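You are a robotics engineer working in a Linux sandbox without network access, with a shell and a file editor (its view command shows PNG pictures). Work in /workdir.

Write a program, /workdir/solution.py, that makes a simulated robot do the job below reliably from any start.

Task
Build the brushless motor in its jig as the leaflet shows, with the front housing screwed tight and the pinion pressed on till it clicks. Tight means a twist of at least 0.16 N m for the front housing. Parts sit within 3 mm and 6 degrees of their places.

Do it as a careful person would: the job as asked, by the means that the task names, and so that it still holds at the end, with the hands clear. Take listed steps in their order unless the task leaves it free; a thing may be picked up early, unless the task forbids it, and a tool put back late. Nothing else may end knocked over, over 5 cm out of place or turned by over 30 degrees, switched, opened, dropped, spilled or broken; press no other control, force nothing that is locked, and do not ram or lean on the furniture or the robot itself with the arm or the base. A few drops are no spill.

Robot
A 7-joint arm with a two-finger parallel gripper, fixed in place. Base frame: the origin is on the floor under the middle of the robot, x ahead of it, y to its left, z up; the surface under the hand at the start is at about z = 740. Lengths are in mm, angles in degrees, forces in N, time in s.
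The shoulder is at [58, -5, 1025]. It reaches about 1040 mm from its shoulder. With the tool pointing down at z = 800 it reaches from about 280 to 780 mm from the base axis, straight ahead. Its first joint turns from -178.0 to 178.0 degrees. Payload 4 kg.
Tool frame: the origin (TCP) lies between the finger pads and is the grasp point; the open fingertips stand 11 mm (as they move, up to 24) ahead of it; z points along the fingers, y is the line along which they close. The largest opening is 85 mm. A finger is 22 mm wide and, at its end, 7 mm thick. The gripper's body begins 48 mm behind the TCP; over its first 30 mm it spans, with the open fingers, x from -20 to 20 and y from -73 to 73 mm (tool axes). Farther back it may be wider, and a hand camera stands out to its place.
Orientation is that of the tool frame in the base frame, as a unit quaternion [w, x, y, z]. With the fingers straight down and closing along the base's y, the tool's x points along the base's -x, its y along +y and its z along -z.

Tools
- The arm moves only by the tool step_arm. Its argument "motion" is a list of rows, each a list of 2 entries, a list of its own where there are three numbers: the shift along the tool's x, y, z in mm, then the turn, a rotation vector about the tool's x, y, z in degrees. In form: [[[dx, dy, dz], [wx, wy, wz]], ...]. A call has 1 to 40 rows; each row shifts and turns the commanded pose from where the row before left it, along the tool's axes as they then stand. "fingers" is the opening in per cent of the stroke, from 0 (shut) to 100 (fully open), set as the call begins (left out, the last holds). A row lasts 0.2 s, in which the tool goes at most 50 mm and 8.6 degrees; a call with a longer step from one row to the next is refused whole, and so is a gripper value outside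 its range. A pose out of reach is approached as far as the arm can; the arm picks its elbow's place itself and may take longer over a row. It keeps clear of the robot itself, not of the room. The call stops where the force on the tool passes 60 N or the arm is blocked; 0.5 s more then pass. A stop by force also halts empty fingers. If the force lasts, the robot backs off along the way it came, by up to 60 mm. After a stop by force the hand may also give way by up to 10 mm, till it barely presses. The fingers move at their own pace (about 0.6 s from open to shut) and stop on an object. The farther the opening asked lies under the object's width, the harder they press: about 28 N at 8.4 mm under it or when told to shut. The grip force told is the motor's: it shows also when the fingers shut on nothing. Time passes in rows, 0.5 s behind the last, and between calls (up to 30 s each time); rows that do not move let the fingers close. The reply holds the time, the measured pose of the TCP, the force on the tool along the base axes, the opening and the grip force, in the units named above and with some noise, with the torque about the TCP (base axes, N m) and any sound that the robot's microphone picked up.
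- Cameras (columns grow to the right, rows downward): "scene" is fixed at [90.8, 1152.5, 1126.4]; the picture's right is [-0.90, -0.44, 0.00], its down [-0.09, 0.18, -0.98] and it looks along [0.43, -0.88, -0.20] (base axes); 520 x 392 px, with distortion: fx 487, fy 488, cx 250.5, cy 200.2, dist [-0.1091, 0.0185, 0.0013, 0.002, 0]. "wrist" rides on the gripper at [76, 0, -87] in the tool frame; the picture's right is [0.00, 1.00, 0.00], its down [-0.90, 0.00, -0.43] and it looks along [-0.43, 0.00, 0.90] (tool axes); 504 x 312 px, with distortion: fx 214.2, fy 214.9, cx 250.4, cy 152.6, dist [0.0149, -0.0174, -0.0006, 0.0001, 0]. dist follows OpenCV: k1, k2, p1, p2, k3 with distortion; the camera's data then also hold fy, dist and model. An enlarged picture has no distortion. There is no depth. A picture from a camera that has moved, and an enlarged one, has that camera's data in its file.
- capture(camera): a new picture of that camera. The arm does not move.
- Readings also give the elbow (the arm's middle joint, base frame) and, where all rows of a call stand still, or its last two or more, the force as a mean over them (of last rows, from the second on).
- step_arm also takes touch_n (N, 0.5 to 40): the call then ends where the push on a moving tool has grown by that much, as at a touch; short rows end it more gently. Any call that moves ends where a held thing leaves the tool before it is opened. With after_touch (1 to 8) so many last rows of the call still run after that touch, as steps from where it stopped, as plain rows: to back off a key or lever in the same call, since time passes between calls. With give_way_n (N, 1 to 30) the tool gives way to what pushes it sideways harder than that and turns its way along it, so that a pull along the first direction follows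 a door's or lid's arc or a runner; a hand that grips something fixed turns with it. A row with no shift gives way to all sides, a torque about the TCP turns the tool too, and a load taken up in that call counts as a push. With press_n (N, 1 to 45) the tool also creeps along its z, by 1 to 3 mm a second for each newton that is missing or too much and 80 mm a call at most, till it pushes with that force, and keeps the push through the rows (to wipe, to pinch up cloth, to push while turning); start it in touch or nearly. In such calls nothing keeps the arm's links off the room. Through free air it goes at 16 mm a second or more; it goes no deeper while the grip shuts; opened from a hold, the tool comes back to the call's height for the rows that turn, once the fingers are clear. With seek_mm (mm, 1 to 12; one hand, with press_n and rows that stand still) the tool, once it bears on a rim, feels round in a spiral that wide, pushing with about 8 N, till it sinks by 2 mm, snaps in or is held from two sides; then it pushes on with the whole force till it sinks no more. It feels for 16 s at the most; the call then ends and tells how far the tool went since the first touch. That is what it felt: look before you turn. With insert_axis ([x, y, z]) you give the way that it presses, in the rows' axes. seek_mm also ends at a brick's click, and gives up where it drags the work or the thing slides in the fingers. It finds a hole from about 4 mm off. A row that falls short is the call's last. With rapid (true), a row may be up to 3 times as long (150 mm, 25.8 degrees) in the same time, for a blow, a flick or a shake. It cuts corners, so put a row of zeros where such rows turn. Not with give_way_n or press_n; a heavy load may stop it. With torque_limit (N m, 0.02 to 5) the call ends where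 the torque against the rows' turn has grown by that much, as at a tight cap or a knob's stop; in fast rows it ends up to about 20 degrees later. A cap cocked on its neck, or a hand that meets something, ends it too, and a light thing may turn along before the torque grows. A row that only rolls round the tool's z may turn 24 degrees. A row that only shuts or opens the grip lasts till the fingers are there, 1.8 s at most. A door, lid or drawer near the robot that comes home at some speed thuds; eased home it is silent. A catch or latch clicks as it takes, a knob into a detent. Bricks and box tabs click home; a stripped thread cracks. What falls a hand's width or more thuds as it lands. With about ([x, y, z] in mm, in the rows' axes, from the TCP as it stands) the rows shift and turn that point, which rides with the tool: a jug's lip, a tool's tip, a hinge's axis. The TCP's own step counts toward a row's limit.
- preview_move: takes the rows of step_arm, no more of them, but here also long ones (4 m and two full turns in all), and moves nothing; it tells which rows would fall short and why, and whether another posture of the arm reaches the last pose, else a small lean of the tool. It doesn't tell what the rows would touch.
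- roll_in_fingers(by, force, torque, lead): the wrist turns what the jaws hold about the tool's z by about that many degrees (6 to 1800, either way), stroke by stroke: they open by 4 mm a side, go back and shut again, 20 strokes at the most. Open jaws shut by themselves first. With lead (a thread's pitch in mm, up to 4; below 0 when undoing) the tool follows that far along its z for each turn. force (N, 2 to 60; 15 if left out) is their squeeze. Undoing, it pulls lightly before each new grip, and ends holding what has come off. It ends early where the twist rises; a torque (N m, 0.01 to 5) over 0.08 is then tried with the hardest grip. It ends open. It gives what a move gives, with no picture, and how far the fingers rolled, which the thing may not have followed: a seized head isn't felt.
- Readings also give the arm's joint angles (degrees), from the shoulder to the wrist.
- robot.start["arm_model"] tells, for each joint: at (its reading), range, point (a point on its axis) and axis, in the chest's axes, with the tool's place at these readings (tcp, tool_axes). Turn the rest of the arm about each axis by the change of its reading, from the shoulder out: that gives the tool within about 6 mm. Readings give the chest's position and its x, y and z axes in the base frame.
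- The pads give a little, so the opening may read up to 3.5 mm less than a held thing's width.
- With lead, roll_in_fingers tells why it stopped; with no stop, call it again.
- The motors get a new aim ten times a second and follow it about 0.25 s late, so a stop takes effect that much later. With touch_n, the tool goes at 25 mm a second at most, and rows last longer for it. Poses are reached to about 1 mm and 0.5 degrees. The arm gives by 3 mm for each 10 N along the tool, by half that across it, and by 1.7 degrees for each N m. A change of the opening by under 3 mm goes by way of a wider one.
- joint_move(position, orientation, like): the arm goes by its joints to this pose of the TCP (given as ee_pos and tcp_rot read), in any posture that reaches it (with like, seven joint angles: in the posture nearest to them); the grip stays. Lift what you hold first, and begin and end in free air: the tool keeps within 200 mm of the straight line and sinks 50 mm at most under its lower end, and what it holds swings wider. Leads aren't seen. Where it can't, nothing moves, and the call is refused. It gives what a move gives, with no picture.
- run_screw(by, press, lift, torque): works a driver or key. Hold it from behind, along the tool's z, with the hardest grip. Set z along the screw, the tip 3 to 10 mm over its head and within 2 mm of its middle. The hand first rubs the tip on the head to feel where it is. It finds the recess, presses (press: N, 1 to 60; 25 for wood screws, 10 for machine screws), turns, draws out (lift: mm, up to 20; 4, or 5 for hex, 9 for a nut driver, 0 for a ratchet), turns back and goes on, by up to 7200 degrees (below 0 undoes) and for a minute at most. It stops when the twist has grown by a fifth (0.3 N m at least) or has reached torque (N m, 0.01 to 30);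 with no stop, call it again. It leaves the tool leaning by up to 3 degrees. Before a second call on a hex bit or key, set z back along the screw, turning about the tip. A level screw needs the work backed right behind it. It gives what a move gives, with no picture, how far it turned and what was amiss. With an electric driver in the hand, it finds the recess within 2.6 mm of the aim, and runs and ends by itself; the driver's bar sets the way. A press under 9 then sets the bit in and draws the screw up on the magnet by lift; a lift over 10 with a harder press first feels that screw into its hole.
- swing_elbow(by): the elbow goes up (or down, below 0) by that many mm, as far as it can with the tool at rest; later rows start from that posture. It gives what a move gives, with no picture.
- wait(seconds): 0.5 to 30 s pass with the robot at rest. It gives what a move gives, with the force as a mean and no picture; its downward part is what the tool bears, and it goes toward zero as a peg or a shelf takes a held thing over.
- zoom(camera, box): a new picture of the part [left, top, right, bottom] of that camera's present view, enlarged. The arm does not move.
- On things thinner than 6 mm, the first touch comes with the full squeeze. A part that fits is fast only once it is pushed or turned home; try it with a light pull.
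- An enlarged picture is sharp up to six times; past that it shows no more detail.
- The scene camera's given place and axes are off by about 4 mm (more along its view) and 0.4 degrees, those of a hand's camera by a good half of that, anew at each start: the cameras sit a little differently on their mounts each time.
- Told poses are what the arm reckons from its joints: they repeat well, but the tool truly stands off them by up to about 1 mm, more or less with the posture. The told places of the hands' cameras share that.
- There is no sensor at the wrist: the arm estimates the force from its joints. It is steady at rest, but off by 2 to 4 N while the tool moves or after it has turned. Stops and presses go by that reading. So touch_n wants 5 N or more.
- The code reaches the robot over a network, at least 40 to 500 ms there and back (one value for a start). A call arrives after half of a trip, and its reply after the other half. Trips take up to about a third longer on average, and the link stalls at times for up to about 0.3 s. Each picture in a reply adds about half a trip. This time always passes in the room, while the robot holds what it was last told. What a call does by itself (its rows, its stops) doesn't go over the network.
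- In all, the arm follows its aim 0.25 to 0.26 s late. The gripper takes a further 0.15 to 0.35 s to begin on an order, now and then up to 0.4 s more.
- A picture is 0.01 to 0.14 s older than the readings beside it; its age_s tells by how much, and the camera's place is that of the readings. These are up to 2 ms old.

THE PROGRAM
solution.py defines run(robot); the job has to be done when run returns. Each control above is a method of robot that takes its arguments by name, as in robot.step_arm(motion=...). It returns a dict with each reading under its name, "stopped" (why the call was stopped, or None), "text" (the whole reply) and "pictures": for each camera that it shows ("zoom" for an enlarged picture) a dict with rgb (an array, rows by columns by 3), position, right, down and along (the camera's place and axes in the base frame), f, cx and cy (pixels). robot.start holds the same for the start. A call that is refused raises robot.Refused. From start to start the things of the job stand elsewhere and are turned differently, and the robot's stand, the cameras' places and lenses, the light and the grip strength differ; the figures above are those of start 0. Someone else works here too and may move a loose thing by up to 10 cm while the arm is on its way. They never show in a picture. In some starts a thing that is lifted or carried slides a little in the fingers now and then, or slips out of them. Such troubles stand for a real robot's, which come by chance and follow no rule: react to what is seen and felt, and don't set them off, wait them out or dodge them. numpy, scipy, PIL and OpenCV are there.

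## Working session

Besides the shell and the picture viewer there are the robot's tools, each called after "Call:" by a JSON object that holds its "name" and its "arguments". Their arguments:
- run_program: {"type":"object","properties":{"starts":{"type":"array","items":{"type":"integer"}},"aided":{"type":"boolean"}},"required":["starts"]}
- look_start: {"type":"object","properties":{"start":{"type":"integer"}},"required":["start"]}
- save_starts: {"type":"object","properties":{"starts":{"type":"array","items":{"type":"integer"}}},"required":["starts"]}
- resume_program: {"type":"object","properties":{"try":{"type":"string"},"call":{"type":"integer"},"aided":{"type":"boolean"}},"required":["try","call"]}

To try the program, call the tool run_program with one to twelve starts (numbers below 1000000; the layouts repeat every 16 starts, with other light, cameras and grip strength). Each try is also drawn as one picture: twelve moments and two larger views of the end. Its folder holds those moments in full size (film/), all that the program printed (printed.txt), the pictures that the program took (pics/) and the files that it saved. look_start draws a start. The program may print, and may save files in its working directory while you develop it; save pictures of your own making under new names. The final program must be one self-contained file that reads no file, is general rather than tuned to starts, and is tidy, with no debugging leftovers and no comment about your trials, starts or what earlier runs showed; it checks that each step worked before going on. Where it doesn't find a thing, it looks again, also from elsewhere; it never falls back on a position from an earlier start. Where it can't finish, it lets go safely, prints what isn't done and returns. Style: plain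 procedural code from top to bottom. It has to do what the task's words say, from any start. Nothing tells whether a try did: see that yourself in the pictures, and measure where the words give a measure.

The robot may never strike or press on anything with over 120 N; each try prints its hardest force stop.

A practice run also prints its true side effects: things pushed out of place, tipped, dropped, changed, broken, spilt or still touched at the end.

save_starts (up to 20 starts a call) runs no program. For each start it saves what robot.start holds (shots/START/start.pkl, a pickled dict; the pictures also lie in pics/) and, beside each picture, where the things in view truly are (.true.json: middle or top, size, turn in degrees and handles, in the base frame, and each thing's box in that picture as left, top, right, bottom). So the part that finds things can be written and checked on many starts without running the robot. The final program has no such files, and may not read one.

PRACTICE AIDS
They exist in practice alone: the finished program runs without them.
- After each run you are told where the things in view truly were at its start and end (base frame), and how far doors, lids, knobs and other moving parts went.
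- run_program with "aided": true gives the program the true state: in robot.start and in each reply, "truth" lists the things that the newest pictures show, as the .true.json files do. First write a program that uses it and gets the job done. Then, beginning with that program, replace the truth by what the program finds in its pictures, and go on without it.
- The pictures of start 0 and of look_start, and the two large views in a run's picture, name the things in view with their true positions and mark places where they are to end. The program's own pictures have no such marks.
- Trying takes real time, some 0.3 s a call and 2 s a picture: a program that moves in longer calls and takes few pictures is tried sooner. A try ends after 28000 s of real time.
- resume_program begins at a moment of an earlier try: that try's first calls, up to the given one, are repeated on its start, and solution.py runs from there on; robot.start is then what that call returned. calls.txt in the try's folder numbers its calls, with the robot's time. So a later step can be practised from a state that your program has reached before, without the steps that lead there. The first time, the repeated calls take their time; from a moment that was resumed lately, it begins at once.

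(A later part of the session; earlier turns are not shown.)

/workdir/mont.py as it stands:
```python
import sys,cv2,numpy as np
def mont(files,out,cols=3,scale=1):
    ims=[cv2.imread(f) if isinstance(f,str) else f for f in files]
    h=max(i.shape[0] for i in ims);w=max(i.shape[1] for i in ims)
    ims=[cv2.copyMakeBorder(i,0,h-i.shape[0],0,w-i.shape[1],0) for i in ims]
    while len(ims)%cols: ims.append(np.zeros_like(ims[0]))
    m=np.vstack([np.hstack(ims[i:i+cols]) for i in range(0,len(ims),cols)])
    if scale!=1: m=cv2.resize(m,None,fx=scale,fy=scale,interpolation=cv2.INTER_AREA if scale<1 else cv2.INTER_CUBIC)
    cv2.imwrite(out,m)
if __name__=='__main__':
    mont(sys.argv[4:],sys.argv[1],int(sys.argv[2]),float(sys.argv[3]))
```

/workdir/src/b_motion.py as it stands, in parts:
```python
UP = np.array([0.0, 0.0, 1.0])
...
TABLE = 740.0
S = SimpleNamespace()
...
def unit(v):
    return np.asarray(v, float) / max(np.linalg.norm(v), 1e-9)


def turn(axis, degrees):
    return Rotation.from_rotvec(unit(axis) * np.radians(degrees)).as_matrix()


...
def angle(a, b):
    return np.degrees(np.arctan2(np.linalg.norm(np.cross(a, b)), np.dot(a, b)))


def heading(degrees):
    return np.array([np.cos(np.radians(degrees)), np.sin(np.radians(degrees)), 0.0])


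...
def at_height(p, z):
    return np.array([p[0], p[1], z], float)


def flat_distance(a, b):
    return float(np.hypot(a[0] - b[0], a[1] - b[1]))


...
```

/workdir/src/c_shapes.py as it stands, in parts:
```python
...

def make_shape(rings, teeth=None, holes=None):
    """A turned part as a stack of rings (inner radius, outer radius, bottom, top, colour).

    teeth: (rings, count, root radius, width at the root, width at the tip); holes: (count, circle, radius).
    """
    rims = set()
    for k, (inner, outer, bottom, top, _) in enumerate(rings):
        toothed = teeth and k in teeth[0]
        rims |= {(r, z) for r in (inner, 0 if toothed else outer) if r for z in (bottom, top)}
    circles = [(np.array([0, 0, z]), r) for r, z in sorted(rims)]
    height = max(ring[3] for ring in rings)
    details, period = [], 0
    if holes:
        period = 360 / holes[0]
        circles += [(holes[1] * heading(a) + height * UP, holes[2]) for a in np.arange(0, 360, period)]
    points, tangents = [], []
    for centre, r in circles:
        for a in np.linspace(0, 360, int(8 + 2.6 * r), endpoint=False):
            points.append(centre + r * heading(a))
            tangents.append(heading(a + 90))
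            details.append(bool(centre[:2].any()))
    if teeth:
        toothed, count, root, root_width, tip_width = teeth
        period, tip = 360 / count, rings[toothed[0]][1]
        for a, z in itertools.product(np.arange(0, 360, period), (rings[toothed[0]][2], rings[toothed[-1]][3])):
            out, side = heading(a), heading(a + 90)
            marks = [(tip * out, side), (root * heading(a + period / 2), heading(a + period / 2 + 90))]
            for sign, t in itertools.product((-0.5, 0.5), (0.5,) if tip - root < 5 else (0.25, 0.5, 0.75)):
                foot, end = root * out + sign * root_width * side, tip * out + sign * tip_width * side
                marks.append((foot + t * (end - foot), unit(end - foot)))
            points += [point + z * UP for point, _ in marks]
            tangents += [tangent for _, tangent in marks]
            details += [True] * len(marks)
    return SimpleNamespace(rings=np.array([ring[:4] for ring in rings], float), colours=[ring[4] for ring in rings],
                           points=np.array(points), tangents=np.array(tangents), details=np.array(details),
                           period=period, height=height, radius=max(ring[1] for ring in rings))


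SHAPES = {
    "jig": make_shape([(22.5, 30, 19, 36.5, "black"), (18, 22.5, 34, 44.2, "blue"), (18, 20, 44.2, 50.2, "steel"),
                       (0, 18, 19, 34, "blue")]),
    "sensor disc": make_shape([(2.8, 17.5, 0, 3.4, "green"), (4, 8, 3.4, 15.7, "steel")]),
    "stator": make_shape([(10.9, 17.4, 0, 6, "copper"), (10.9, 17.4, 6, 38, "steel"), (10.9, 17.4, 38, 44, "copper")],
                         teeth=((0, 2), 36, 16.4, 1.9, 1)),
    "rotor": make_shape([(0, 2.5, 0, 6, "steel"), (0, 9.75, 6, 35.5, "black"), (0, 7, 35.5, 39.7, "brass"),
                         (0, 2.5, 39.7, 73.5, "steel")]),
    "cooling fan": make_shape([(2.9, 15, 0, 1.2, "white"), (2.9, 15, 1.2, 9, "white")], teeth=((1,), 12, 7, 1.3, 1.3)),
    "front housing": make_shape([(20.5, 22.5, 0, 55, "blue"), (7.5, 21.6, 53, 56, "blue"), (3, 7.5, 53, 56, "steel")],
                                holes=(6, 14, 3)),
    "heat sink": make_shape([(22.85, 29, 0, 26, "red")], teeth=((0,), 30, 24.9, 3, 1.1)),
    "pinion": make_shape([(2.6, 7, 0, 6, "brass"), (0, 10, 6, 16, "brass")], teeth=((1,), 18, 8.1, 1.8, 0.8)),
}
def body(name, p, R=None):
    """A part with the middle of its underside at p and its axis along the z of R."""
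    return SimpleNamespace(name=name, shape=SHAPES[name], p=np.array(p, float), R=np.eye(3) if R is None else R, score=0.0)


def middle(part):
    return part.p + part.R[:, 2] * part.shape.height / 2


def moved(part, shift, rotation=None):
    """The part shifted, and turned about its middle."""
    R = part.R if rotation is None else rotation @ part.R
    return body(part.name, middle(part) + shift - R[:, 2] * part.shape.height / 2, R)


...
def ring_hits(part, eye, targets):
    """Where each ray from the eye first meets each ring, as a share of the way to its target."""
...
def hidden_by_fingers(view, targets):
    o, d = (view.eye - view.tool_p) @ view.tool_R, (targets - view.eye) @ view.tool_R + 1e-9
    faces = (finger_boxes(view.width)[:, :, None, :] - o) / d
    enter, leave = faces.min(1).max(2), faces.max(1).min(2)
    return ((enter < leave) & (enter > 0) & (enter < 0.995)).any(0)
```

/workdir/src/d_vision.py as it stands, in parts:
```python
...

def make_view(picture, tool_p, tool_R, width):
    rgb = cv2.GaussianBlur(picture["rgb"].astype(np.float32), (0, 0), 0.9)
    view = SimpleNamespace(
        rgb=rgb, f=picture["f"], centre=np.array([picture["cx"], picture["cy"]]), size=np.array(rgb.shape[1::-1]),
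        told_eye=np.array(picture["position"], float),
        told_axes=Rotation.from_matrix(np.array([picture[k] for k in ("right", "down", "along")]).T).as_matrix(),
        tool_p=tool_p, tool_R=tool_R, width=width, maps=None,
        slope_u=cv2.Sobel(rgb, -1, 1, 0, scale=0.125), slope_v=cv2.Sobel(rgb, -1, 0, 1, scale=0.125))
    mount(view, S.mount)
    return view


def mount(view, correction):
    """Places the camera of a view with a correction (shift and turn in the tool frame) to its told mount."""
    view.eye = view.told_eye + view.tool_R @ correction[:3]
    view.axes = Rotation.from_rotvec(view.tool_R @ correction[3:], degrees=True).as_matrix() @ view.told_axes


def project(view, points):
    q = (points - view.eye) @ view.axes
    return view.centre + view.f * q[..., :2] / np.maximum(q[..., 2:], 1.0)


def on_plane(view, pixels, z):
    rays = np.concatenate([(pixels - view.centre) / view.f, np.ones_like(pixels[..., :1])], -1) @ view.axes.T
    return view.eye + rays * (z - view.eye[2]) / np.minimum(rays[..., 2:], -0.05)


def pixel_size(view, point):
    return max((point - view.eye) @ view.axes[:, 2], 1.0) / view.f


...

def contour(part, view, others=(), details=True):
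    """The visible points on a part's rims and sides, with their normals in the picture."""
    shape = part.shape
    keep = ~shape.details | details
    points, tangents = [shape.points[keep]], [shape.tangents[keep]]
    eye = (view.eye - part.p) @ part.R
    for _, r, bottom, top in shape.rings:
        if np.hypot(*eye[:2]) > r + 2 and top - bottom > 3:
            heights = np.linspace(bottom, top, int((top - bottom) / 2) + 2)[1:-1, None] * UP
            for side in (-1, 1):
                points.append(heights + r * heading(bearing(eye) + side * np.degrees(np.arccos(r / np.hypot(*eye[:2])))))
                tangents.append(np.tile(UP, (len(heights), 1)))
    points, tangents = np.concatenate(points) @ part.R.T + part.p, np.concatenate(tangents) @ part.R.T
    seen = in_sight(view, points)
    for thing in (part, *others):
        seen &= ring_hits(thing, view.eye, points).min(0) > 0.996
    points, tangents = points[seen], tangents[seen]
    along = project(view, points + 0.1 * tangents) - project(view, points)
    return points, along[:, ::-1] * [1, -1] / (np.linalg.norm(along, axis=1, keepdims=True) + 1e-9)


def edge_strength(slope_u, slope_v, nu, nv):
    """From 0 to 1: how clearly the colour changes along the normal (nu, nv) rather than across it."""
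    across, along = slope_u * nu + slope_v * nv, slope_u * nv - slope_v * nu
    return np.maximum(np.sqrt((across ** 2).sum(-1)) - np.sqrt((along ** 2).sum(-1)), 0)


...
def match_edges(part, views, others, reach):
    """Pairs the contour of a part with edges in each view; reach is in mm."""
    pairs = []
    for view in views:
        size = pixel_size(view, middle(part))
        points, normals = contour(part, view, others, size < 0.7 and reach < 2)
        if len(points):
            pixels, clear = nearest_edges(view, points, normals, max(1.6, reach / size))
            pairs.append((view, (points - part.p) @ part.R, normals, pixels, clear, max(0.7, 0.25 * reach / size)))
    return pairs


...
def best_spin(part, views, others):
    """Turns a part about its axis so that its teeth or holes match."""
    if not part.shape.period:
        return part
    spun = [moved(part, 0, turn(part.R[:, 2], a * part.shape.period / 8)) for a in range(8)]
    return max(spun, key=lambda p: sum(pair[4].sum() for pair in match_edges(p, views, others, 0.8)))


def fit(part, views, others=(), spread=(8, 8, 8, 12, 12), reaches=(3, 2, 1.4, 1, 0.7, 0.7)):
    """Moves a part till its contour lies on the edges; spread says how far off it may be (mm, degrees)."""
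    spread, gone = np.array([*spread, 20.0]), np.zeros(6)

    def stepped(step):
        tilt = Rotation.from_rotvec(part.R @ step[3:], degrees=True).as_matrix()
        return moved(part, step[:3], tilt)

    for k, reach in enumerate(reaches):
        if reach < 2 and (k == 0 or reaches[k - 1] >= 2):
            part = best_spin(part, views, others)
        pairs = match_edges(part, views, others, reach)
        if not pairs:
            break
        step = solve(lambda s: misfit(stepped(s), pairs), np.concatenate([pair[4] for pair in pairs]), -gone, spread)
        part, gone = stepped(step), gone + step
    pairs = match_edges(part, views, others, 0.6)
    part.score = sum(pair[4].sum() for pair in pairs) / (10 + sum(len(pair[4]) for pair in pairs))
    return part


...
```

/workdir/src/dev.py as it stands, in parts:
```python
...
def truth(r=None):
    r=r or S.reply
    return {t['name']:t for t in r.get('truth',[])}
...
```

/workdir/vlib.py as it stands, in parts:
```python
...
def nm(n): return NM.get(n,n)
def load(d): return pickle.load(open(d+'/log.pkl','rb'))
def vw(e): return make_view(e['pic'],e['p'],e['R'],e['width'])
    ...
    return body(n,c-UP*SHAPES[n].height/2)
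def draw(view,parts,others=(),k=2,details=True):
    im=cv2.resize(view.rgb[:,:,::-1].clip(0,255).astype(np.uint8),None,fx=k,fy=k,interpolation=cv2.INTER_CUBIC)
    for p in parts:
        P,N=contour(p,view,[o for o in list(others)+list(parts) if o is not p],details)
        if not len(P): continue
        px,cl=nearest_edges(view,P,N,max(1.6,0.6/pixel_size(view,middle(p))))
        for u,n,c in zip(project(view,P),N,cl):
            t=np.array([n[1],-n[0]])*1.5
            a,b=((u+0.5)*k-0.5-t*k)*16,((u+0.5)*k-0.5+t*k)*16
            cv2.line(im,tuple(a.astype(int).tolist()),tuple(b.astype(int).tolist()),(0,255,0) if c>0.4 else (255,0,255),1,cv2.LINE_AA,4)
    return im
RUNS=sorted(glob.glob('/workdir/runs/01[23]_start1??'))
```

View /workdir/pics/a.png

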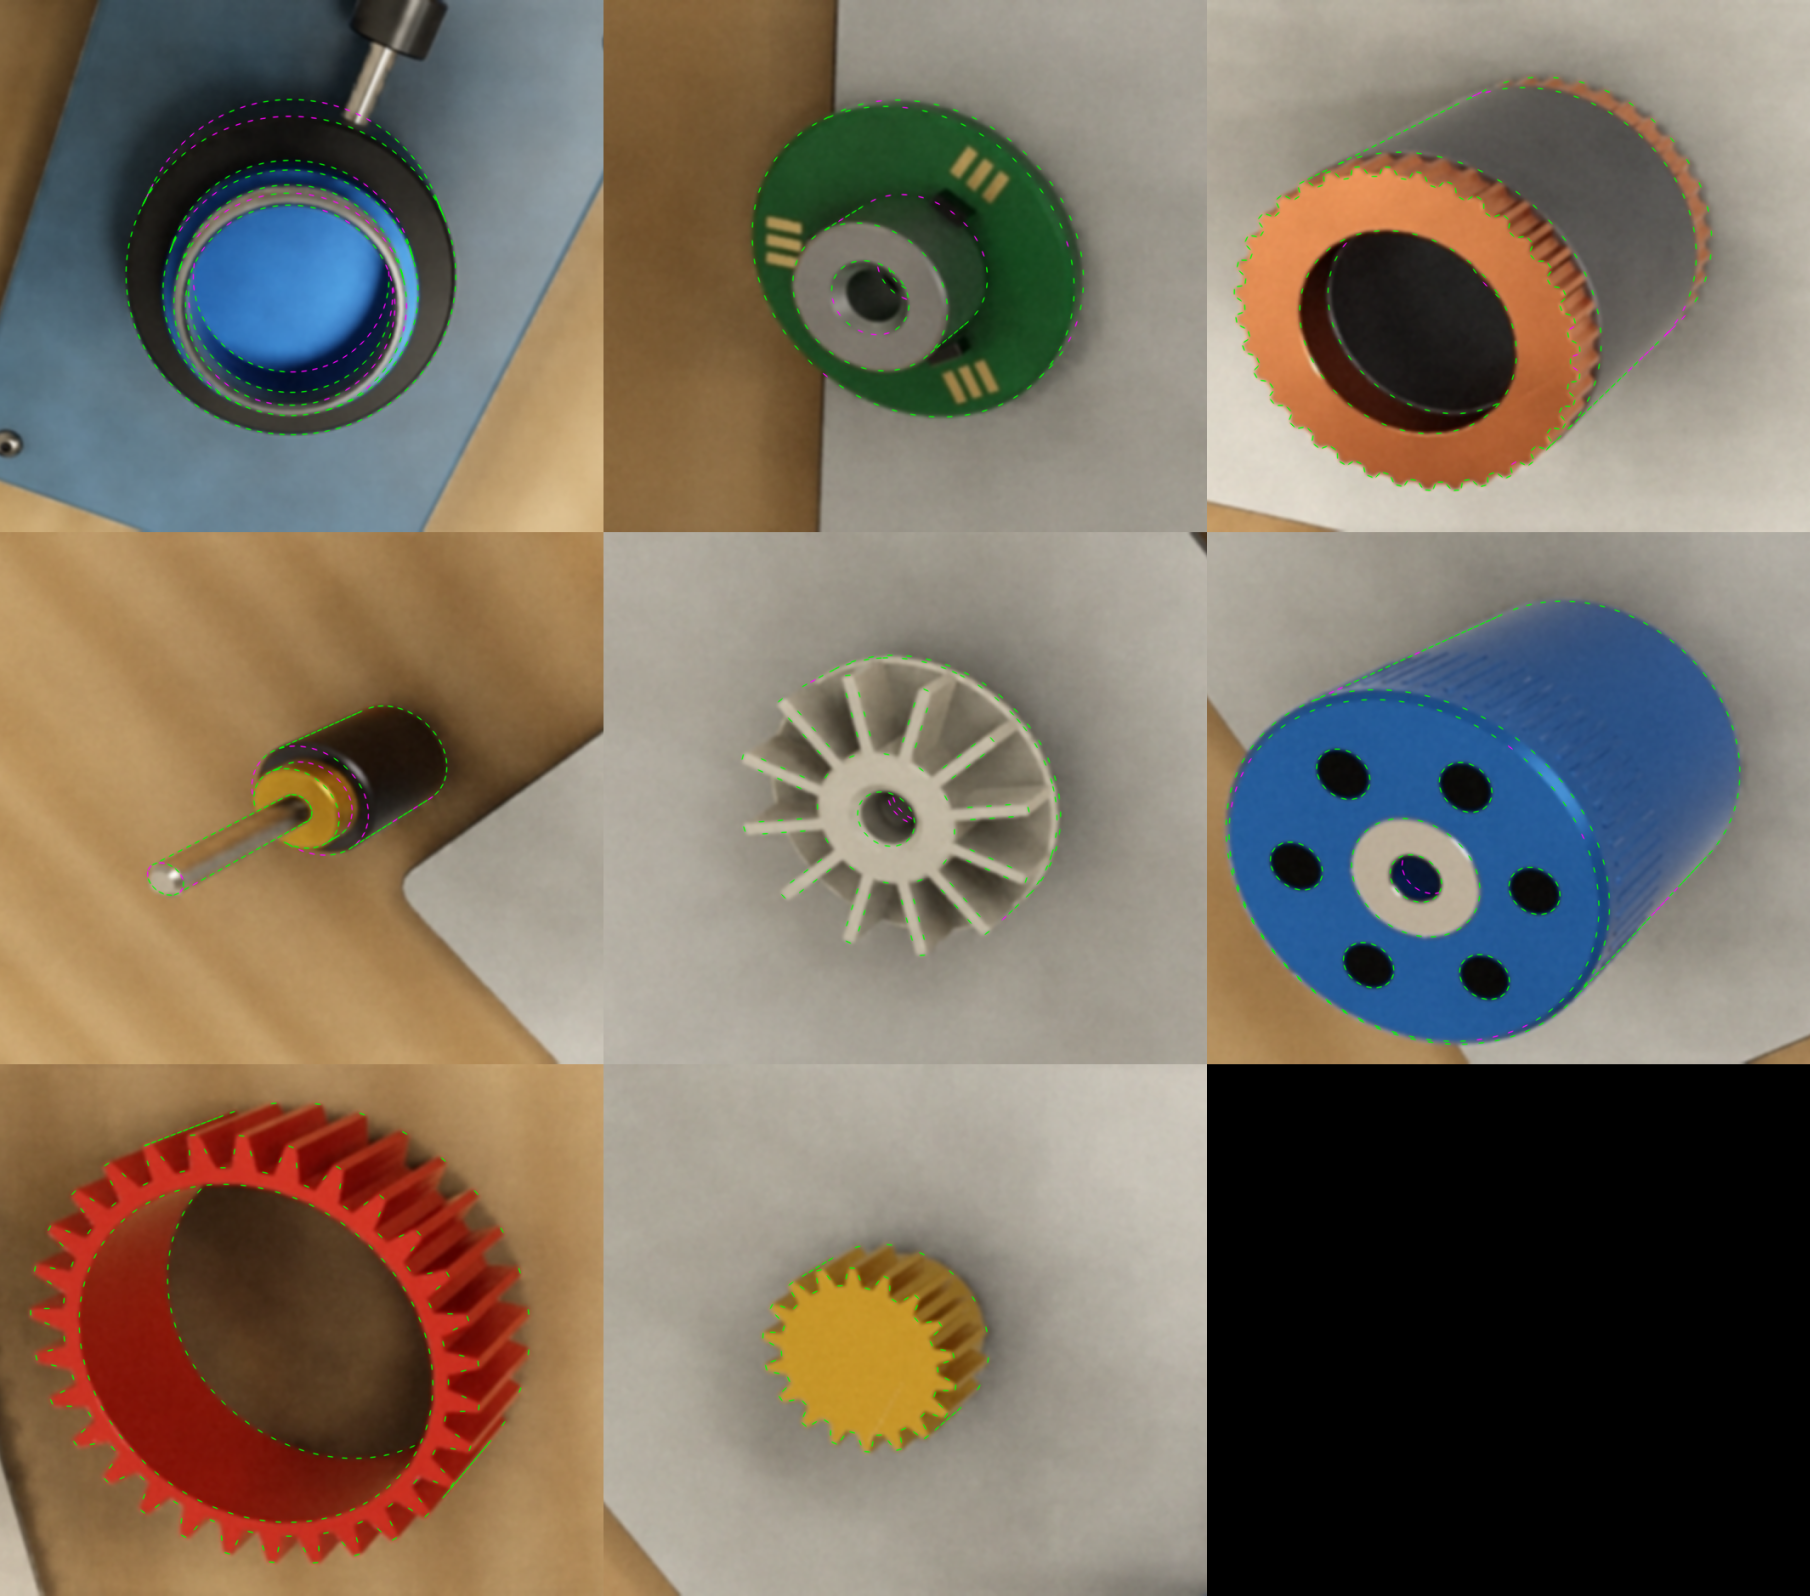

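```bash
cd /workdir; python - <<'E'
s=open('src/c_shapes.py').read()
s=s.replace('(0, 9.75, 6, 35.5, "black"), (0, 7, 35.5, 39.7, "brass"),\n                         (0, 2.5, 39.7, 73.5, "steel")','(0, 9.7, 6, 34, "black"), (0, 7, 34, 39.6, "brass"),\n                         (0, 2.5, 39.6, 73.3, "steel")')
s=s.replace('(2.6, 7, 0, 6, "brass")','(2.6, 8, 0, 6, "brass")').replace('(2.8, 17.5, 0, 3.4, "green"), (4, 8, 3.4, 15.7','(2.8, 17.4, 0, 3.4, "green"), (4, 8, 3.4, 15.7')
s=s.replace('(18, 22.5, 34, 44.2, "blue"), (18, 20, 44.2, 50.2, "steel")','(18, 22.5, 34, 44, "blue"), (18, 20, 44, 50.1, "steel")')
open('src/c_shapes.py','w').write(s)
E
cat > /tmp/col.py <<'E'
exec(open('/workdir/vlib.py').read())
obs=pickle.load(open('/tmp/obs.pkl','rb'))
D={}
for o in obs:
    v,p=o['v'],o['p']
    g=np.mgrid[4:500:6,4:310:6].reshape(2,-1).T.astype(float)
    T=on_plane(v,g,700.); h=ring_hits(p,v.eye,T); k=h.argmin(0); hit=np.isfinite(h.min(0))
    c=v.rgb[g[:,1].astype(int),g[:,0].astype(int)]
    for i,col in enumerate(p.shape.colours): D.setdefault(o['n'][-7:]+' '+col,[]).append(c[hit&(k==i)][::3])
    D.setdefault('bg',[]).append(c[~hit][::20])
for d in RUNS:
    for e in load(d):
        if e['tag']=='survey': D.setdefault('survey',[]).append(e['pic']['rgb'][5:260:9,::9].reshape(-1,3).astype(np.float32))
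ims=[]
for k,c in D.items():
    c=np.concatenate(c)
    if len(c)<20: continue
    hsv=cv2.cvtColor((c/255)[None].astype(np.float32),cv2.COLOR_RGB2HSV)[0]
    im=np.full((330,400,3),90,np.uint8)
    for a in range(0,361,30): cv2.line(im,(a+20,0),(a+20,330),(110,110,110))
    for s in np.arange(0,1.01,.2): cv2.line(im,(0,int(310-300*s)),(400,int(310-300*s)),(110,110,110))
    sel=np.random.permutation(len(c))[:30000]
    im[(310-300*hsv[sel,1]).astype(int),((hsv[sel,0]+30)%360+20).astype(int)]=c[sel,::-1]
    cv2.putText(im,k,(230,20),0,.55,(255,255,255)); ims.append(im)
    print(k,'h',np.percentile((hsv[:,0]+30)%360-30,[5,25,50,75,95]).round(),'s',np.percentile(hsv[:,1],[5,25,50,75,95]).round(2),'v',np.percentile(hsv[:,2],[5,25,50,75,95]).round(2))
mont(ims,'pics/a.png',5,0.9)
E
python /tmp/col.py
```

```text
jig black h [ 16.  38. 202. 213. 225.] s [0.02 0.06 0.13 0.27 0.52] v [0.09 0.13 0.17 0.25 0.5 ]
jig blue h [208. 213. 215. 217. 221.] s [0.58 0.76 0.8  0.85 0.9 ] v [0.28 0.52 0.65 0.73 1.  ]
jig steel h [ 22.  42. 212. 216. 226.] s [0.01 0.05 0.13 0.38 0.57] v [0.27 0.46 0.6  0.73 0.96]
bg h [ 30.  34.  38. 115. 209.] s [0.01 0.04 0.25 0.4  0.5 ] v [0.43 0.63 0.73 0.81 1.  ]
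or disc green h [ 55. 126. 135. 139. 145.] s [0.2  0.45 0.55 0.63 0.7 ] v [0.22 0.34 0.42 0.53 0.79]
or disc steel h [ 29.  51. 116. 153. 212.] s [0.01 0.04 0.09 0.26 0.48] v [0.17 0.3  0.52 0.68 1.  ]
stator copper h [13. 21. 23. 25. 36.] s [0.26 0.52 0.62 0.71 0.88] v [0.23 0.47 0.62 0.77 1.  ]
stator steel h [12. 25. 30. 33. 49.] s [0.05 0.27 0.4  0.5  0.67] v [0.1  0.15 0.28 0.35 0.61]
rotor steel h [31. 33. 35. 37. 53.] s [0.07 0.29 0.46 0.57 0.7 ] v [0.3  0.47 0.55 0.65 0.83]
rotor black h [ 18.  28.  31.  34. 211.] s [0.06 0.25 0.5  0.6  0.68] v [0.13 0.18 0.25 0.39 0.7 ]
rotor brass h [35. 39. 41. 43. 47.] s [0.51 0.69 0.76 0.8  0.84] v [0.41 0.58 0.65 0.72 0.94]
ing fan white h [ 35.  40.  52.  76. 198.] s [0.   0.05 0.08 0.13 0.22] v [0.34 0.52 0.68 0.83 1.  ]
housing blue h [197. 212. 214. 216. 220.] s [0.17 0.58 0.75 0.79 0.82] v [0.11 0.53 0.61 0.7  0.89]
housing steel h [ 27.  35.  40.  61. 224.] s [0.03 0.07 0.11 0.17 0.65] v [0.32 0.51 0.65 0.72 0.81]
at sink red h [ 2.  3.  5.  9. 30.] s [0.36 0.7  0.82 0.88 0.94] v [0.29 0.43 0.54 0.65 0.83]
pinion brass h [36. 41. 43. 45. 58.] s [0.09 0.59 0.71 0.76 0.8 ] v [0.45 0.64 0.72 0.8  1.  ]
survey h [ 31.  34.  37.  39. 188.] s [0.03 0.22 0.33 0.39 0.47] v [0.49 0.71 0.78 0.84 0.91]
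```

View /workdir/pics/a.png

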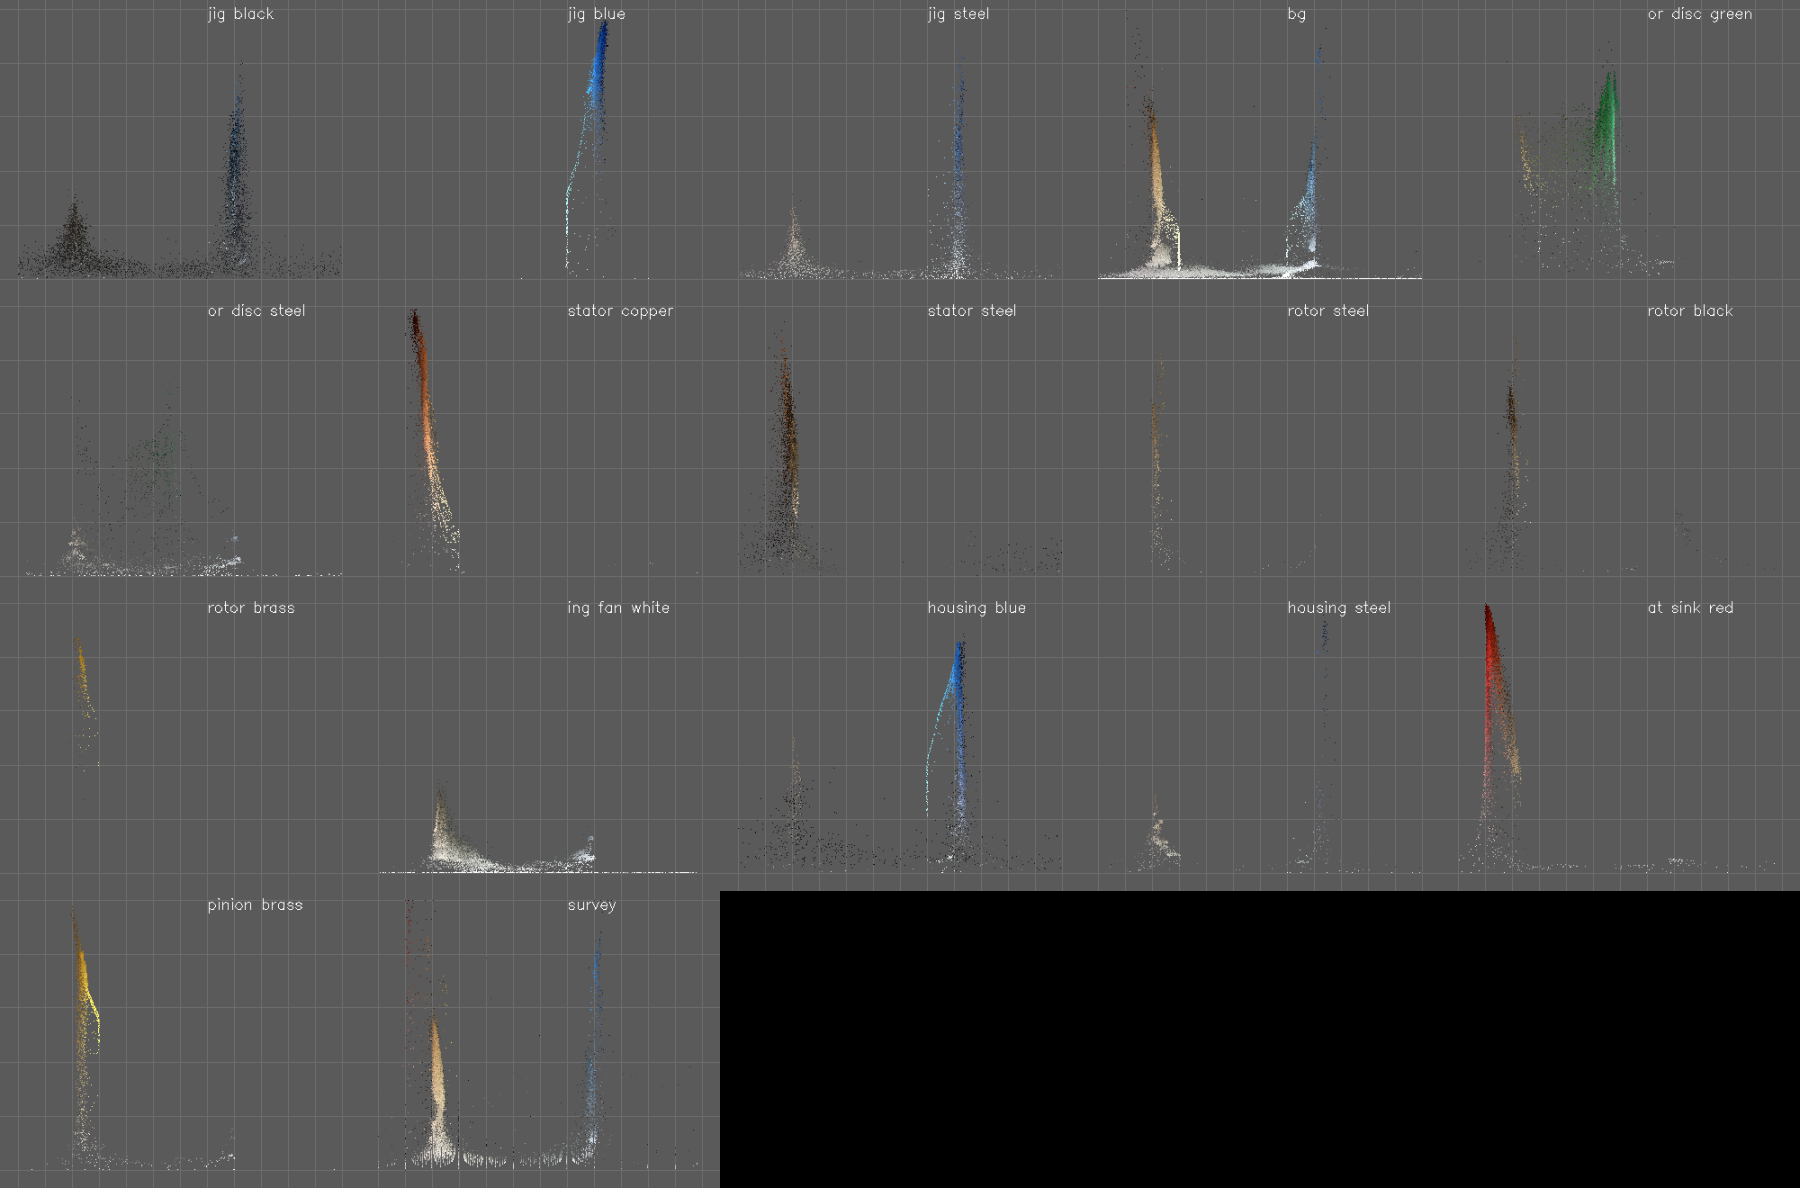

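```bash
cd /workdir; python - <<'E'
s=open('src/c_shapes.py').read()
a=s.index('def make_shape'); b=s.index('SHAPES = {')
s=s[:a]+'''def make_shape(rings, teeth=None, holes=None):
    """A turned part as a stack of rings (inner radius, outer radius, bottom, top, colour).

    teeth are (rings, count, root radius, width at the root, width at the tip), holes (count, circle, radius).
    The marks are points on the edges with their tangents: "fine" for a near look, "rough" for a blurred one.
    """
    def circle(centre, r):
        return [(centre + r * heading(a), heading(a + 90)) for a in np.linspace(0, 360, int(8 + 2.6 * r), endpoint=False)]

    rims, height, period = set(), max(ring[3] for ring in rings), 0
    for k, (inner, outer, bottom, top, _) in enumerate(rings):
        rims |= {(r, z) for r in (inner, 0 if teeth and k in teeth[0] else outer) if r for z in (bottom, top)}
    fine = [mark for r, z in sorted(rims) for mark in circle(z * UP, r)]
    rough = list(fine)
    if holes:
        period = 360 / holes[0]
        fine += [mark for a in np.arange(0, 360, period) for mark in circle(holes[1] * heading(a) + height * UP, holes[2])]
    if teeth:
        toothed, count, root, root_width, tip_width = teeth
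        period, tip = 360 / count, rings[toothed[0]][1]
        blades = tip - root > 5
        for z in (rings[toothed[0]][2], rings[toothed[-1]][3]):
            rough += [] if blades else circle(z * UP, (tip + root) / 2)
            for a in np.arange(0, 360, period):
                out, side = heading(a), heading(a + 90)
                marks = [(tip * out, side), (root * heading(a + period / 2), heading(a + period / 2 + 90))]
                for sign, t in itertools.product((-0.5, 0.5), (0.25, 0.5, 0.75) if blades else (0.5,)):
                    foot, end = root * out + sign * root_width * side, tip * out + sign * tip_width * side
                    marks.append((foot + t * (end - foot), unit(end - foot)))
                marks = [(point + z * UP, tangent) for point, tangent in marks]
                fine += marks
                rough += marks if blades else []
    return SimpleNamespace(rings=np.array([ring[:4] for ring in rings], float), colours=[ring[4] for ring in rings],
                           fine=np.array(fine), rough=np.array(rough), period=period, height=height,
                           radius=max(ring[1] for ring in rings))


'''+s[b:]
open('src/c_shapes.py','w').write(s)
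s=open('src/d_vision.py').read()
s=s.replace('''def contour(part, view, others=(), details=True):''','''def contour(part, view, others, fine):''')
s=s.replace('''    keep = ~shape.details | details
    points, tangents = [shape.points[keep]], [shape.tangents[keep]]
''','''    marks = shape.fine if fine else shape.rough
    points, tangents = [marks[:, 0]], [marks[:, 1]]
''')
a=s.index('def make_view'); b=s.index('def mount(')
s=s[:a]+'''def make_view(picture, tool_p, tool_R, width, scale=1.0):
    rgb = picture["rgb"].astype(np.float32)
    if scale < 1:
        rgb = cv2.resize(rgb, None, fx=scale, fy=scale, interpolation=cv2.INTER_AREA)
    smooth = cv2.GaussianBlur(rgb, (0, 0), 0.9)
    view = SimpleNamespace(
        picture=picture, rgb=rgb, size=np.array(rgb.shape[1::-1]), f=picture["f"] * scale,
        centre=(np.array([picture["cx"], picture["cy"]]) + 0.5) * scale - 0.5,
        told_eye=np.array(picture["position"], float),
        told_axes=Rotation.from_matrix(np.array([picture[k] for k in ("right", "down", "along")]).T).as_matrix(),
        tool_p=tool_p, tool_R=tool_R, width=width, layers=None,
        slope_u=cv2.Sobel(smooth, -1, 1, 0, scale=0.125), slope_v=cv2.Sobel(smooth, -1, 0, 1, scale=0.125))
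    mount(view, S.mount)
    return view


'''+s[b:]
s=s.replace('points, normals = contour(part, view, others, size < 0.7 and reach < 2)','points, normals = contour(part, view, others, size < 0.7)')
s=s.replace('''    for k, reach in enumerate(reaches):
        if reach < 2 and (k == 0 or reaches[k - 1] >= 2):
            part = best_spin(part, views, others)
        pairs''','''    for k, reach in enumerate(reaches):
        if k < 3:
            part = best_spin(part, views, others)
        pairs''')
s=s.replace('reaches=(3, 2, 1.4, 1, 0.7, 0.7)):','reaches=(2, 1.4, 1, 0.7, 0.7)):')
s=s.replace('''    if not part.shape.period:
        return part''','''    if not part.shape.period or pixel_size(views[0], middle(part)) > 0.7:
        return part''')
s=s.replace('''a * part.shape.period / 8)) for a in range(8)]''','''a)) for a in np.arange(0, part.shape.period, 3.0)]''')
s=s.replace("key=lambda p: sum(pair[4].sum() for pair in match_edges(p, views, others, 0.8)))","key=lambda p: sum(pair[4].sum() for pair in match_edges(p, views[:1], others, 0.8)))")
open('src/d_vision.py','w').write(s)
E
cat > src/e_find.py <<'E'
# ---------------------------------------------------------------- finding things in pictures

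COLOURS = ["green", "red", "blue", "copper", "brass", "black", "white", "plate"]
KEY_COLOUR = {"jig": "blue", "sensor disc": "green", "stator": "copper", "rotor": "brass", "cooling fan": "white",
              "front housing": "blue", "heat sink": "red", "pinion": "brass"}


def ramp(x, low, high):
    return np.clip((x - low) / (high - low), 0, 1)


def layers(view):
    """Maps from 0 to 1: edges in eight directions, then each of the COLOURS."""
    if view.layers is None:
        maps = []
        for a in np.arange(8, dtype=np.float32) * np.float32(np.pi / 8):
            g = edge_strength(view.slope_u, view.slope_v, np.cos(a), np.sin(a))
            maps.append(cv2.GaussianBlur(g * g / (g * g + 49), (0, 0), 0.7))
        hue, sat, val = cv2.split(cv2.cvtColor(view.rgb / 255, cv2.COLOR_RGB2HSV))
        hue = (hue + 30) % 360 - 30
        warmth = hue + 24 * sat
        maps += [ramp(abs(hue - 135), 50, 30) * ramp(sat, 0.15, 0.35),
                 ramp(abs(hue), 16, 10) * ramp(sat, 0.3, 0.5),
                 ramp(abs(hue - 208), 30, 20) * ramp(sat, 0.45, 0.65) * ramp(val, 0.15, 0.3),
                 ramp(warmth, 43, 39) * ramp(hue, 8, 14) * ramp(sat, 0.25, 0.45) * ramp(val, 0.15, 0.3),
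                 ramp(warmth, 50, 56) * ramp(hue, 75, 62) * ramp(sat, 0.4, 0.55),
                 ramp(val, 0.6, 0.3),
                 ramp(sat, 0.3, 0.15) * ramp(val, 0.25, 0.45),
                 ramp(abs(hue - 205), 35, 25) * ramp(sat, 0.12, 0.22)]
        view.layers = np.pad(np.array(maps, np.float32), ((0, 0), (1, 1), (1, 1)))
    return view.layers


def look_up(view, layer, pixels):
    u, v = np.moveaxis(np.clip(np.rint(pixels).astype(np.int32) + 1, 0, view.size + 1), -1, 0)
    return layers(view)[layer, v, u]


def blurred(view, point):
    """The view at about a millimetre to the pixel."""
    scale = pixel_size(view, point) / 0.9
    return view if scale > 0.85 else make_view(view.picture, view.tool_p, view.tool_R, view.width, scale)


def colour_match(part, view, others, offsets):
    """From 0 to 1, for each offset in the picture: how well the colours inside the outline fit the part."""
    reach = np.hypot(part.shape.radius, part.shape.height / 2)
    grid = np.mgrid[-1:1:23j, -1:1:23j].reshape(2, -1).T * reach
    targets = middle(part) + grid @ view.axes[:, :2].T
    hits = ring_hits(part, view.eye, targets)
    near = hits.min(0)
    seen = np.isfinite(near)
    for thing in others:
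        seen &= ring_hits(thing, view.eye, targets).min(0) > near
    points = view.eye + (targets - view.eye)[seen] * near[seen, None]
    colours = np.array(part.shape.colours)[hits.argmin(0)[seen]]
    shown = ~hidden_by_fingers(view, points)
    total, weight = np.zeros(len(offsets)), 1e-6
    for colour in set(colours[shown]) & set(COLOURS):
        pixels = project(view, points[shown & (colours == colour)])
        share = np.sqrt(len(pixels))
        pixels = pixels[::len(pixels) // 40 + 1]
        total += share * look_up(view, 8 + COLOURS.index(colour), pixels + offsets[:, None]).mean(1)
        weight += share
    return total / weight


def search(part, views, others, shifts):
    """The part at that one of the shifts where edges and colours fit best."""
    total = np.zeros(len(shifts))
    for view in views:
        points, normals = contour(part, view, others, False)
        if len(points) > 8:
            every = len(points) // 120 + 1
            offsets = project(view, middle(part) + shifts) - project(view, middle(part))
            layer = np.rint(np.arctan2(normals[::every, 1], normals[::every, 0]) * 8 / np.pi).astype(int) % 8
            edges = look_up(view, layer, project(view, points[::every]) + offsets[:, None]).mean(1)
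            total += edges * (0.25 + 0.75 * colour_match(part, view, others, offsets))
    best = moved(part, shifts[total.argmax()])
    best.score = total.max() / len(views)
    return best


def grid(*axes):
    """All combinations of steps along the given (direction, steps) pairs."""
    return np.array([sum(c) for c in itertools.product(*[[np.multiply(d, s) for s in steps] for d, steps in axes])])


def depth_below_middle(part):
    a = part.R[2, 2]
    return max(r * np.sqrt(max(0, 1 - a * a)) - a * (z - part.shape.height / 2)
               for _, r, bottom, top in part.shape.rings for z in (bottom, top))


def resting_poses(name, place, careful):
    """The ways in which a loose part may lie at a place on the table."""
    tilts = [(0, 1)] if name == "jig" else [(0, 1), (90, 24 if careful else 12), (180, 1)]
    if careful and name != "jig":
        tilts += [(17, 8)] + [(125, 12)] * (name == "sensor disc")
    poses = []
    for tilt, count in tilts:
        for a in np.linspace(0, 360, count, endpoint=False):
            part = body(name, place, turn(heading(a), tilt))
            poses.append(moved(part, at_height(place, TABLE + depth_below_middle(part)) - middle(part)))
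    return poses


def recognise(poses, views, others, shifts, spread=(6, 6, 6, 12, 12), tries=4):
    """The best fit to the views among the poses and shifts; its score says how good it is."""
    rough = [blurred(view, middle(poses[0])) for view in views]
    ranked = sorted((search(pose, rough, others, shifts) for pose in poses), key=lambda part: -part.score)
    fits = []
    for part in ranked[:tries]:
        if fits and part.score < 0.75 * ranked[0].score:
            break
        part = fit(part, rough, others, spread, (3.5, 2.5, 1.8))
        if rough[0] is not views[0]:
            part = fit(part, views, others, spread)
        colour = np.mean([colour_match(part, view, others, np.zeros((1, 2)))[0] for view in rough])
        part.score *= 0.4 + 0.6 * ramp(colour, 0.05, 0.5)
        fits.append(part)
    return max(fits, key=lambda part: part.score)


def colour_spots(name, view):
    """Places on the table where a view shows the telling colour of a part."""
    maps, sigma = layers(view), SHAPES[name].radius / 1.6 / pixel_size(view, at_height(view.tool_p, TABLE))
    cue = cv2.GaussianBlur(maps[8 + COLOURS.index(KEY_COLOUR[name])], (0, 0), sigma)
    if name == "cooling fan":
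        cue = 3 * cue * np.min([cv2.GaussianBlur(edges, (0, 0), sigma) for edges in maps[:8]], 0)
    peaks = np.argwhere((cue == cv2.dilate(cue, np.ones((25, 25)))) & (cue > 0.04))
    peaks = peaks[np.argsort(-cue[tuple(peaks.T)])]
    return on_plane(view, peaks[:, ::-1] - 1.0, TABLE + 0.7 * SHAPES[name].height)


def sightings(name, view, others, allowed):
    """What in a view from afar may be this part, with a score for each."""
    steps = np.arange(-26, 27, 2.0)
    shifts = grid(([1, 0, 0], steps), ([0, 1, 0], steps), (UP, [0 if name == "jig" else 6]))
    spots = [spot for spot in colour_spots(name, view) if allowed(view, spot)][:4]
    return [recognise(resting_poses(name, spot, False), [view], others, shifts, (4, 4, 4, 8, 8), 2) for spot in spots]


E
sed -i 's/^def draw(view,parts,others=(),k=2,details=True)/def draw(view,parts,others=(),k=2,details=True)/' vlib.py
cat >> vlib.py <<'E'
def truths(d): return {nm(k):v for k,v in pickle.load(open(d+'/truth.pkl','rb')).items()}
def behind(T,p):
    j=T['jig']; return (np.array(p)-j['centre'])@heading(j['yaw']+90)
E
cat > /tmp/t3.py <<'E'
exec(open('/workdir/vlib.py').read())
k=int(sys.argv[1])
for d in RUNS[k::2]:
    L=load(d); T=truths(d); V=[vw(e) for e in L if e['tag']=='survey'][1:]; t=time.time(); out=[]
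    for n in SHAPES:
        al=lambda v,s: 330<flat_distance(s,S.shoulder)<900 and (n=='jig' or behind(T,s)<160) and not hidden_by_fingers(v,s[None])[0]
        C=[c for v in V for c in sightings(n,v,(),al)]
        good=[c.score for c in C if flat_distance(middle(c),T[n]['centre'])<12]; bad=[c.score for c in C if flat_distance(middle(c),T[n]['centre'])>=25]
        out.append('%s %.2f/%.2f%s'%(n.split()[-1],max(good+[0]),max(bad+[0]),'*' if max(good+[0])<=max(bad+[0]) else ' '))
    print(d[-3:],' '.join(out),'%.0fs'%(time.time()-t),flush=True)
E
export OMP_NUM_THREADS=1 OPENBLAS_NUM_THREADS=1; python /tmp/t3.py 0 > /tmp/o0 & python /tmp/t3.py 1 > /tmp/o1; wait; sort /tmp/o0 /tmp/o1
```

```text
100 jig 0.69/0.23  disc 0.77/0.00  stator 0.72/0.42  rotor 0.71/0.46  fan 0.62/0.62* housing 0.71/0.40  sink 0.59/0.12  pinion 0.64/0.41  21s
101 jig 0.54/0.24  disc 0.68/0.00  stator 0.74/0.40  rotor 0.62/0.38  fan 0.46/0.67* housing 0.69/0.41  sink 0.56/0.00  pinion 0.69/0.42  21s
102 jig 0.55/0.24  disc 0.51/0.00  stator 0.64/0.35  rotor 0.78/0.36  fan 0.58/0.63* housing 0.70/0.44  sink 0.60/0.00  pinion 0.63/0.52  18s
103 jig 0.51/0.25  disc 0.66/0.00  stator 0.57/0.36  rotor 0.64/0.27  fan 0.59/0.62* housing 0.65/0.52  sink 0.61/0.00  pinion 0.66/0.46  15s
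104 jig 0.59/0.22  disc 0.64/0.00  stator 0.64/0.35  rotor 0.66/0.29  fan 0.57/0.62* housing 0.71/0.42  sink 0.60/0.18  pinion 0.68/0.45  15s
105 jig 0.61/0.24  disc 0.71/0.00  stator 0.63/0.21  rotor 0.82/0.43  fan 0.62/0.62  housing 0.71/0.40  sink 0.54/0.31  pinion 0.66/0.54  14s
106 jig 0.59/0.23  disc 0.43/0.00  stator 0.59/0.29  rotor 0.63/0.36  fan 0.53/0.63* housing 0.74/0.36  sink 0.58/0.00  pinion 0.66/0.52  15s
107 jig 0.61/0.23  disc 0.78/0.00  stator 0.60/0.27  rotor 0.68/0.35  fan 0.75/0.61  housing 0.71/0.40  sink 0.54/0.00  pinion 0.65/0.51  12s
108 jig 0.57/0.22  disc 0.77/0.00  stator 0.63/0.27  rotor 0.75/0.40  fan 0.61/0.64* housing 0.67/0.37  sink 0.45/0.00  pinion 0.69/0.60  13s
109 jig 0.61/0.23  disc 0.72/0.00  stator 0.52/0.22  rotor 0.67/0.43  fan 0.52/0.61* housing 0.70/0.42  sink 0.55/0.00  pinion 0.67/0.33  13s
110 jig 0.63/0.22  disc 0.72/0.00  stator 0.59/0.25  rotor 0.71/0.29  fan 0.49/0.63* housing 0.65/0.40  sink 0.63/0.00  pinion 0.62/0.44  10s
111 jig 0.46/0.28  disc 0.71/0.00  stator 0.64/0.27  rotor 0.75/0.36  fan 0.48/0.77* housing 0.67/0.42  sink 0.58/0.00  pinion 0.62/0.47  11s
112 jig 0.50/0.32  disc 0.72/0.00  stator 0.75/0.30  rotor 0.67/0.29  fan 0.53/0.62* housing 0.67/0.42  sink 0.61/0.09  pinion 0.65/0.36  15s
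113 jig 0.50/0.22  disc 0.77/0.00  stator 0.53/0.21  rotor 0.64/0.39  fan 0.60/0.61* housing 0.70/0.41  sink 0.52/0.00  pinion 0.64/0.38  14s
114 jig 0.55/0.21  disc 0.74/0.00  stator 0.52/0.10  rotor 0.63/0.39  fan 0.60/0.82* housing 0.68/0.47  sink 0.53/0.00  pinion 0.63/0.45  11s
115 jig 0.50/0.20  disc 0.72/0.00  stator 0.57/0.26  rotor 0.32/0.30  fan 0.55/0.51  housing 0.66/0.54  sink 0.60/0.00  pinion 0.69/0.25  16s
```

```bash
cd /workdir; cat > /tmp/t4.py <<'E'
exec(open('/workdir/vlib.py').read())
ims=[]
def crop(v,c,txt):
    im=draw(v,[c],k=4,details=False); u=(project(v,middle(c))*4).astype(int); im=cv2.copyMakeBorder(im,140,140,140,140,0)[u[1]:u[1]+280,u[0]:u[0]+280].copy(); cv2.putText(im,txt,(3,16),0,.5,(0,0,255),2); return im
for s,n in [(100,'cooling fan'),(101,'cooling fan'),(111,'cooling fan'),(114,'cooling fan'),(115,'rotor'),(108,'pinion')]:
    d=[d for d in RUNS if d.endswith(str(s))][0]
    L=load(d); T=truths(d); V=[vw(e) for e in L if e['tag']=='survey'][1:]
    al=lambda v,s: 330<flat_distance(s,S.shoulder)<900 and (n=='jig' or behind(T,s)<160) and not hidden_by_fingers(v,s[None])[0]
    C=sorted([(c.score,id(c),v,c) for v in V for c in sightings(n,v,(),al)])[::-1][:6]
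    row=[crop(v,c,'%d %.2f d%.0f t%.0f'%(s,c.score,flat_distance(middle(c),T[n]['centre']),angle(c.R[:,2],UP))) for _,_,v,c in C]
    ims+=row+[np.zeros((280,280,3),np.uint8)]*(6-len(row))
mont(ims,'pics/a.png',6,0.9)
E
OMP_NUM_THREADS=1 python /tmp/t4.py
```

```text
(no output)
```

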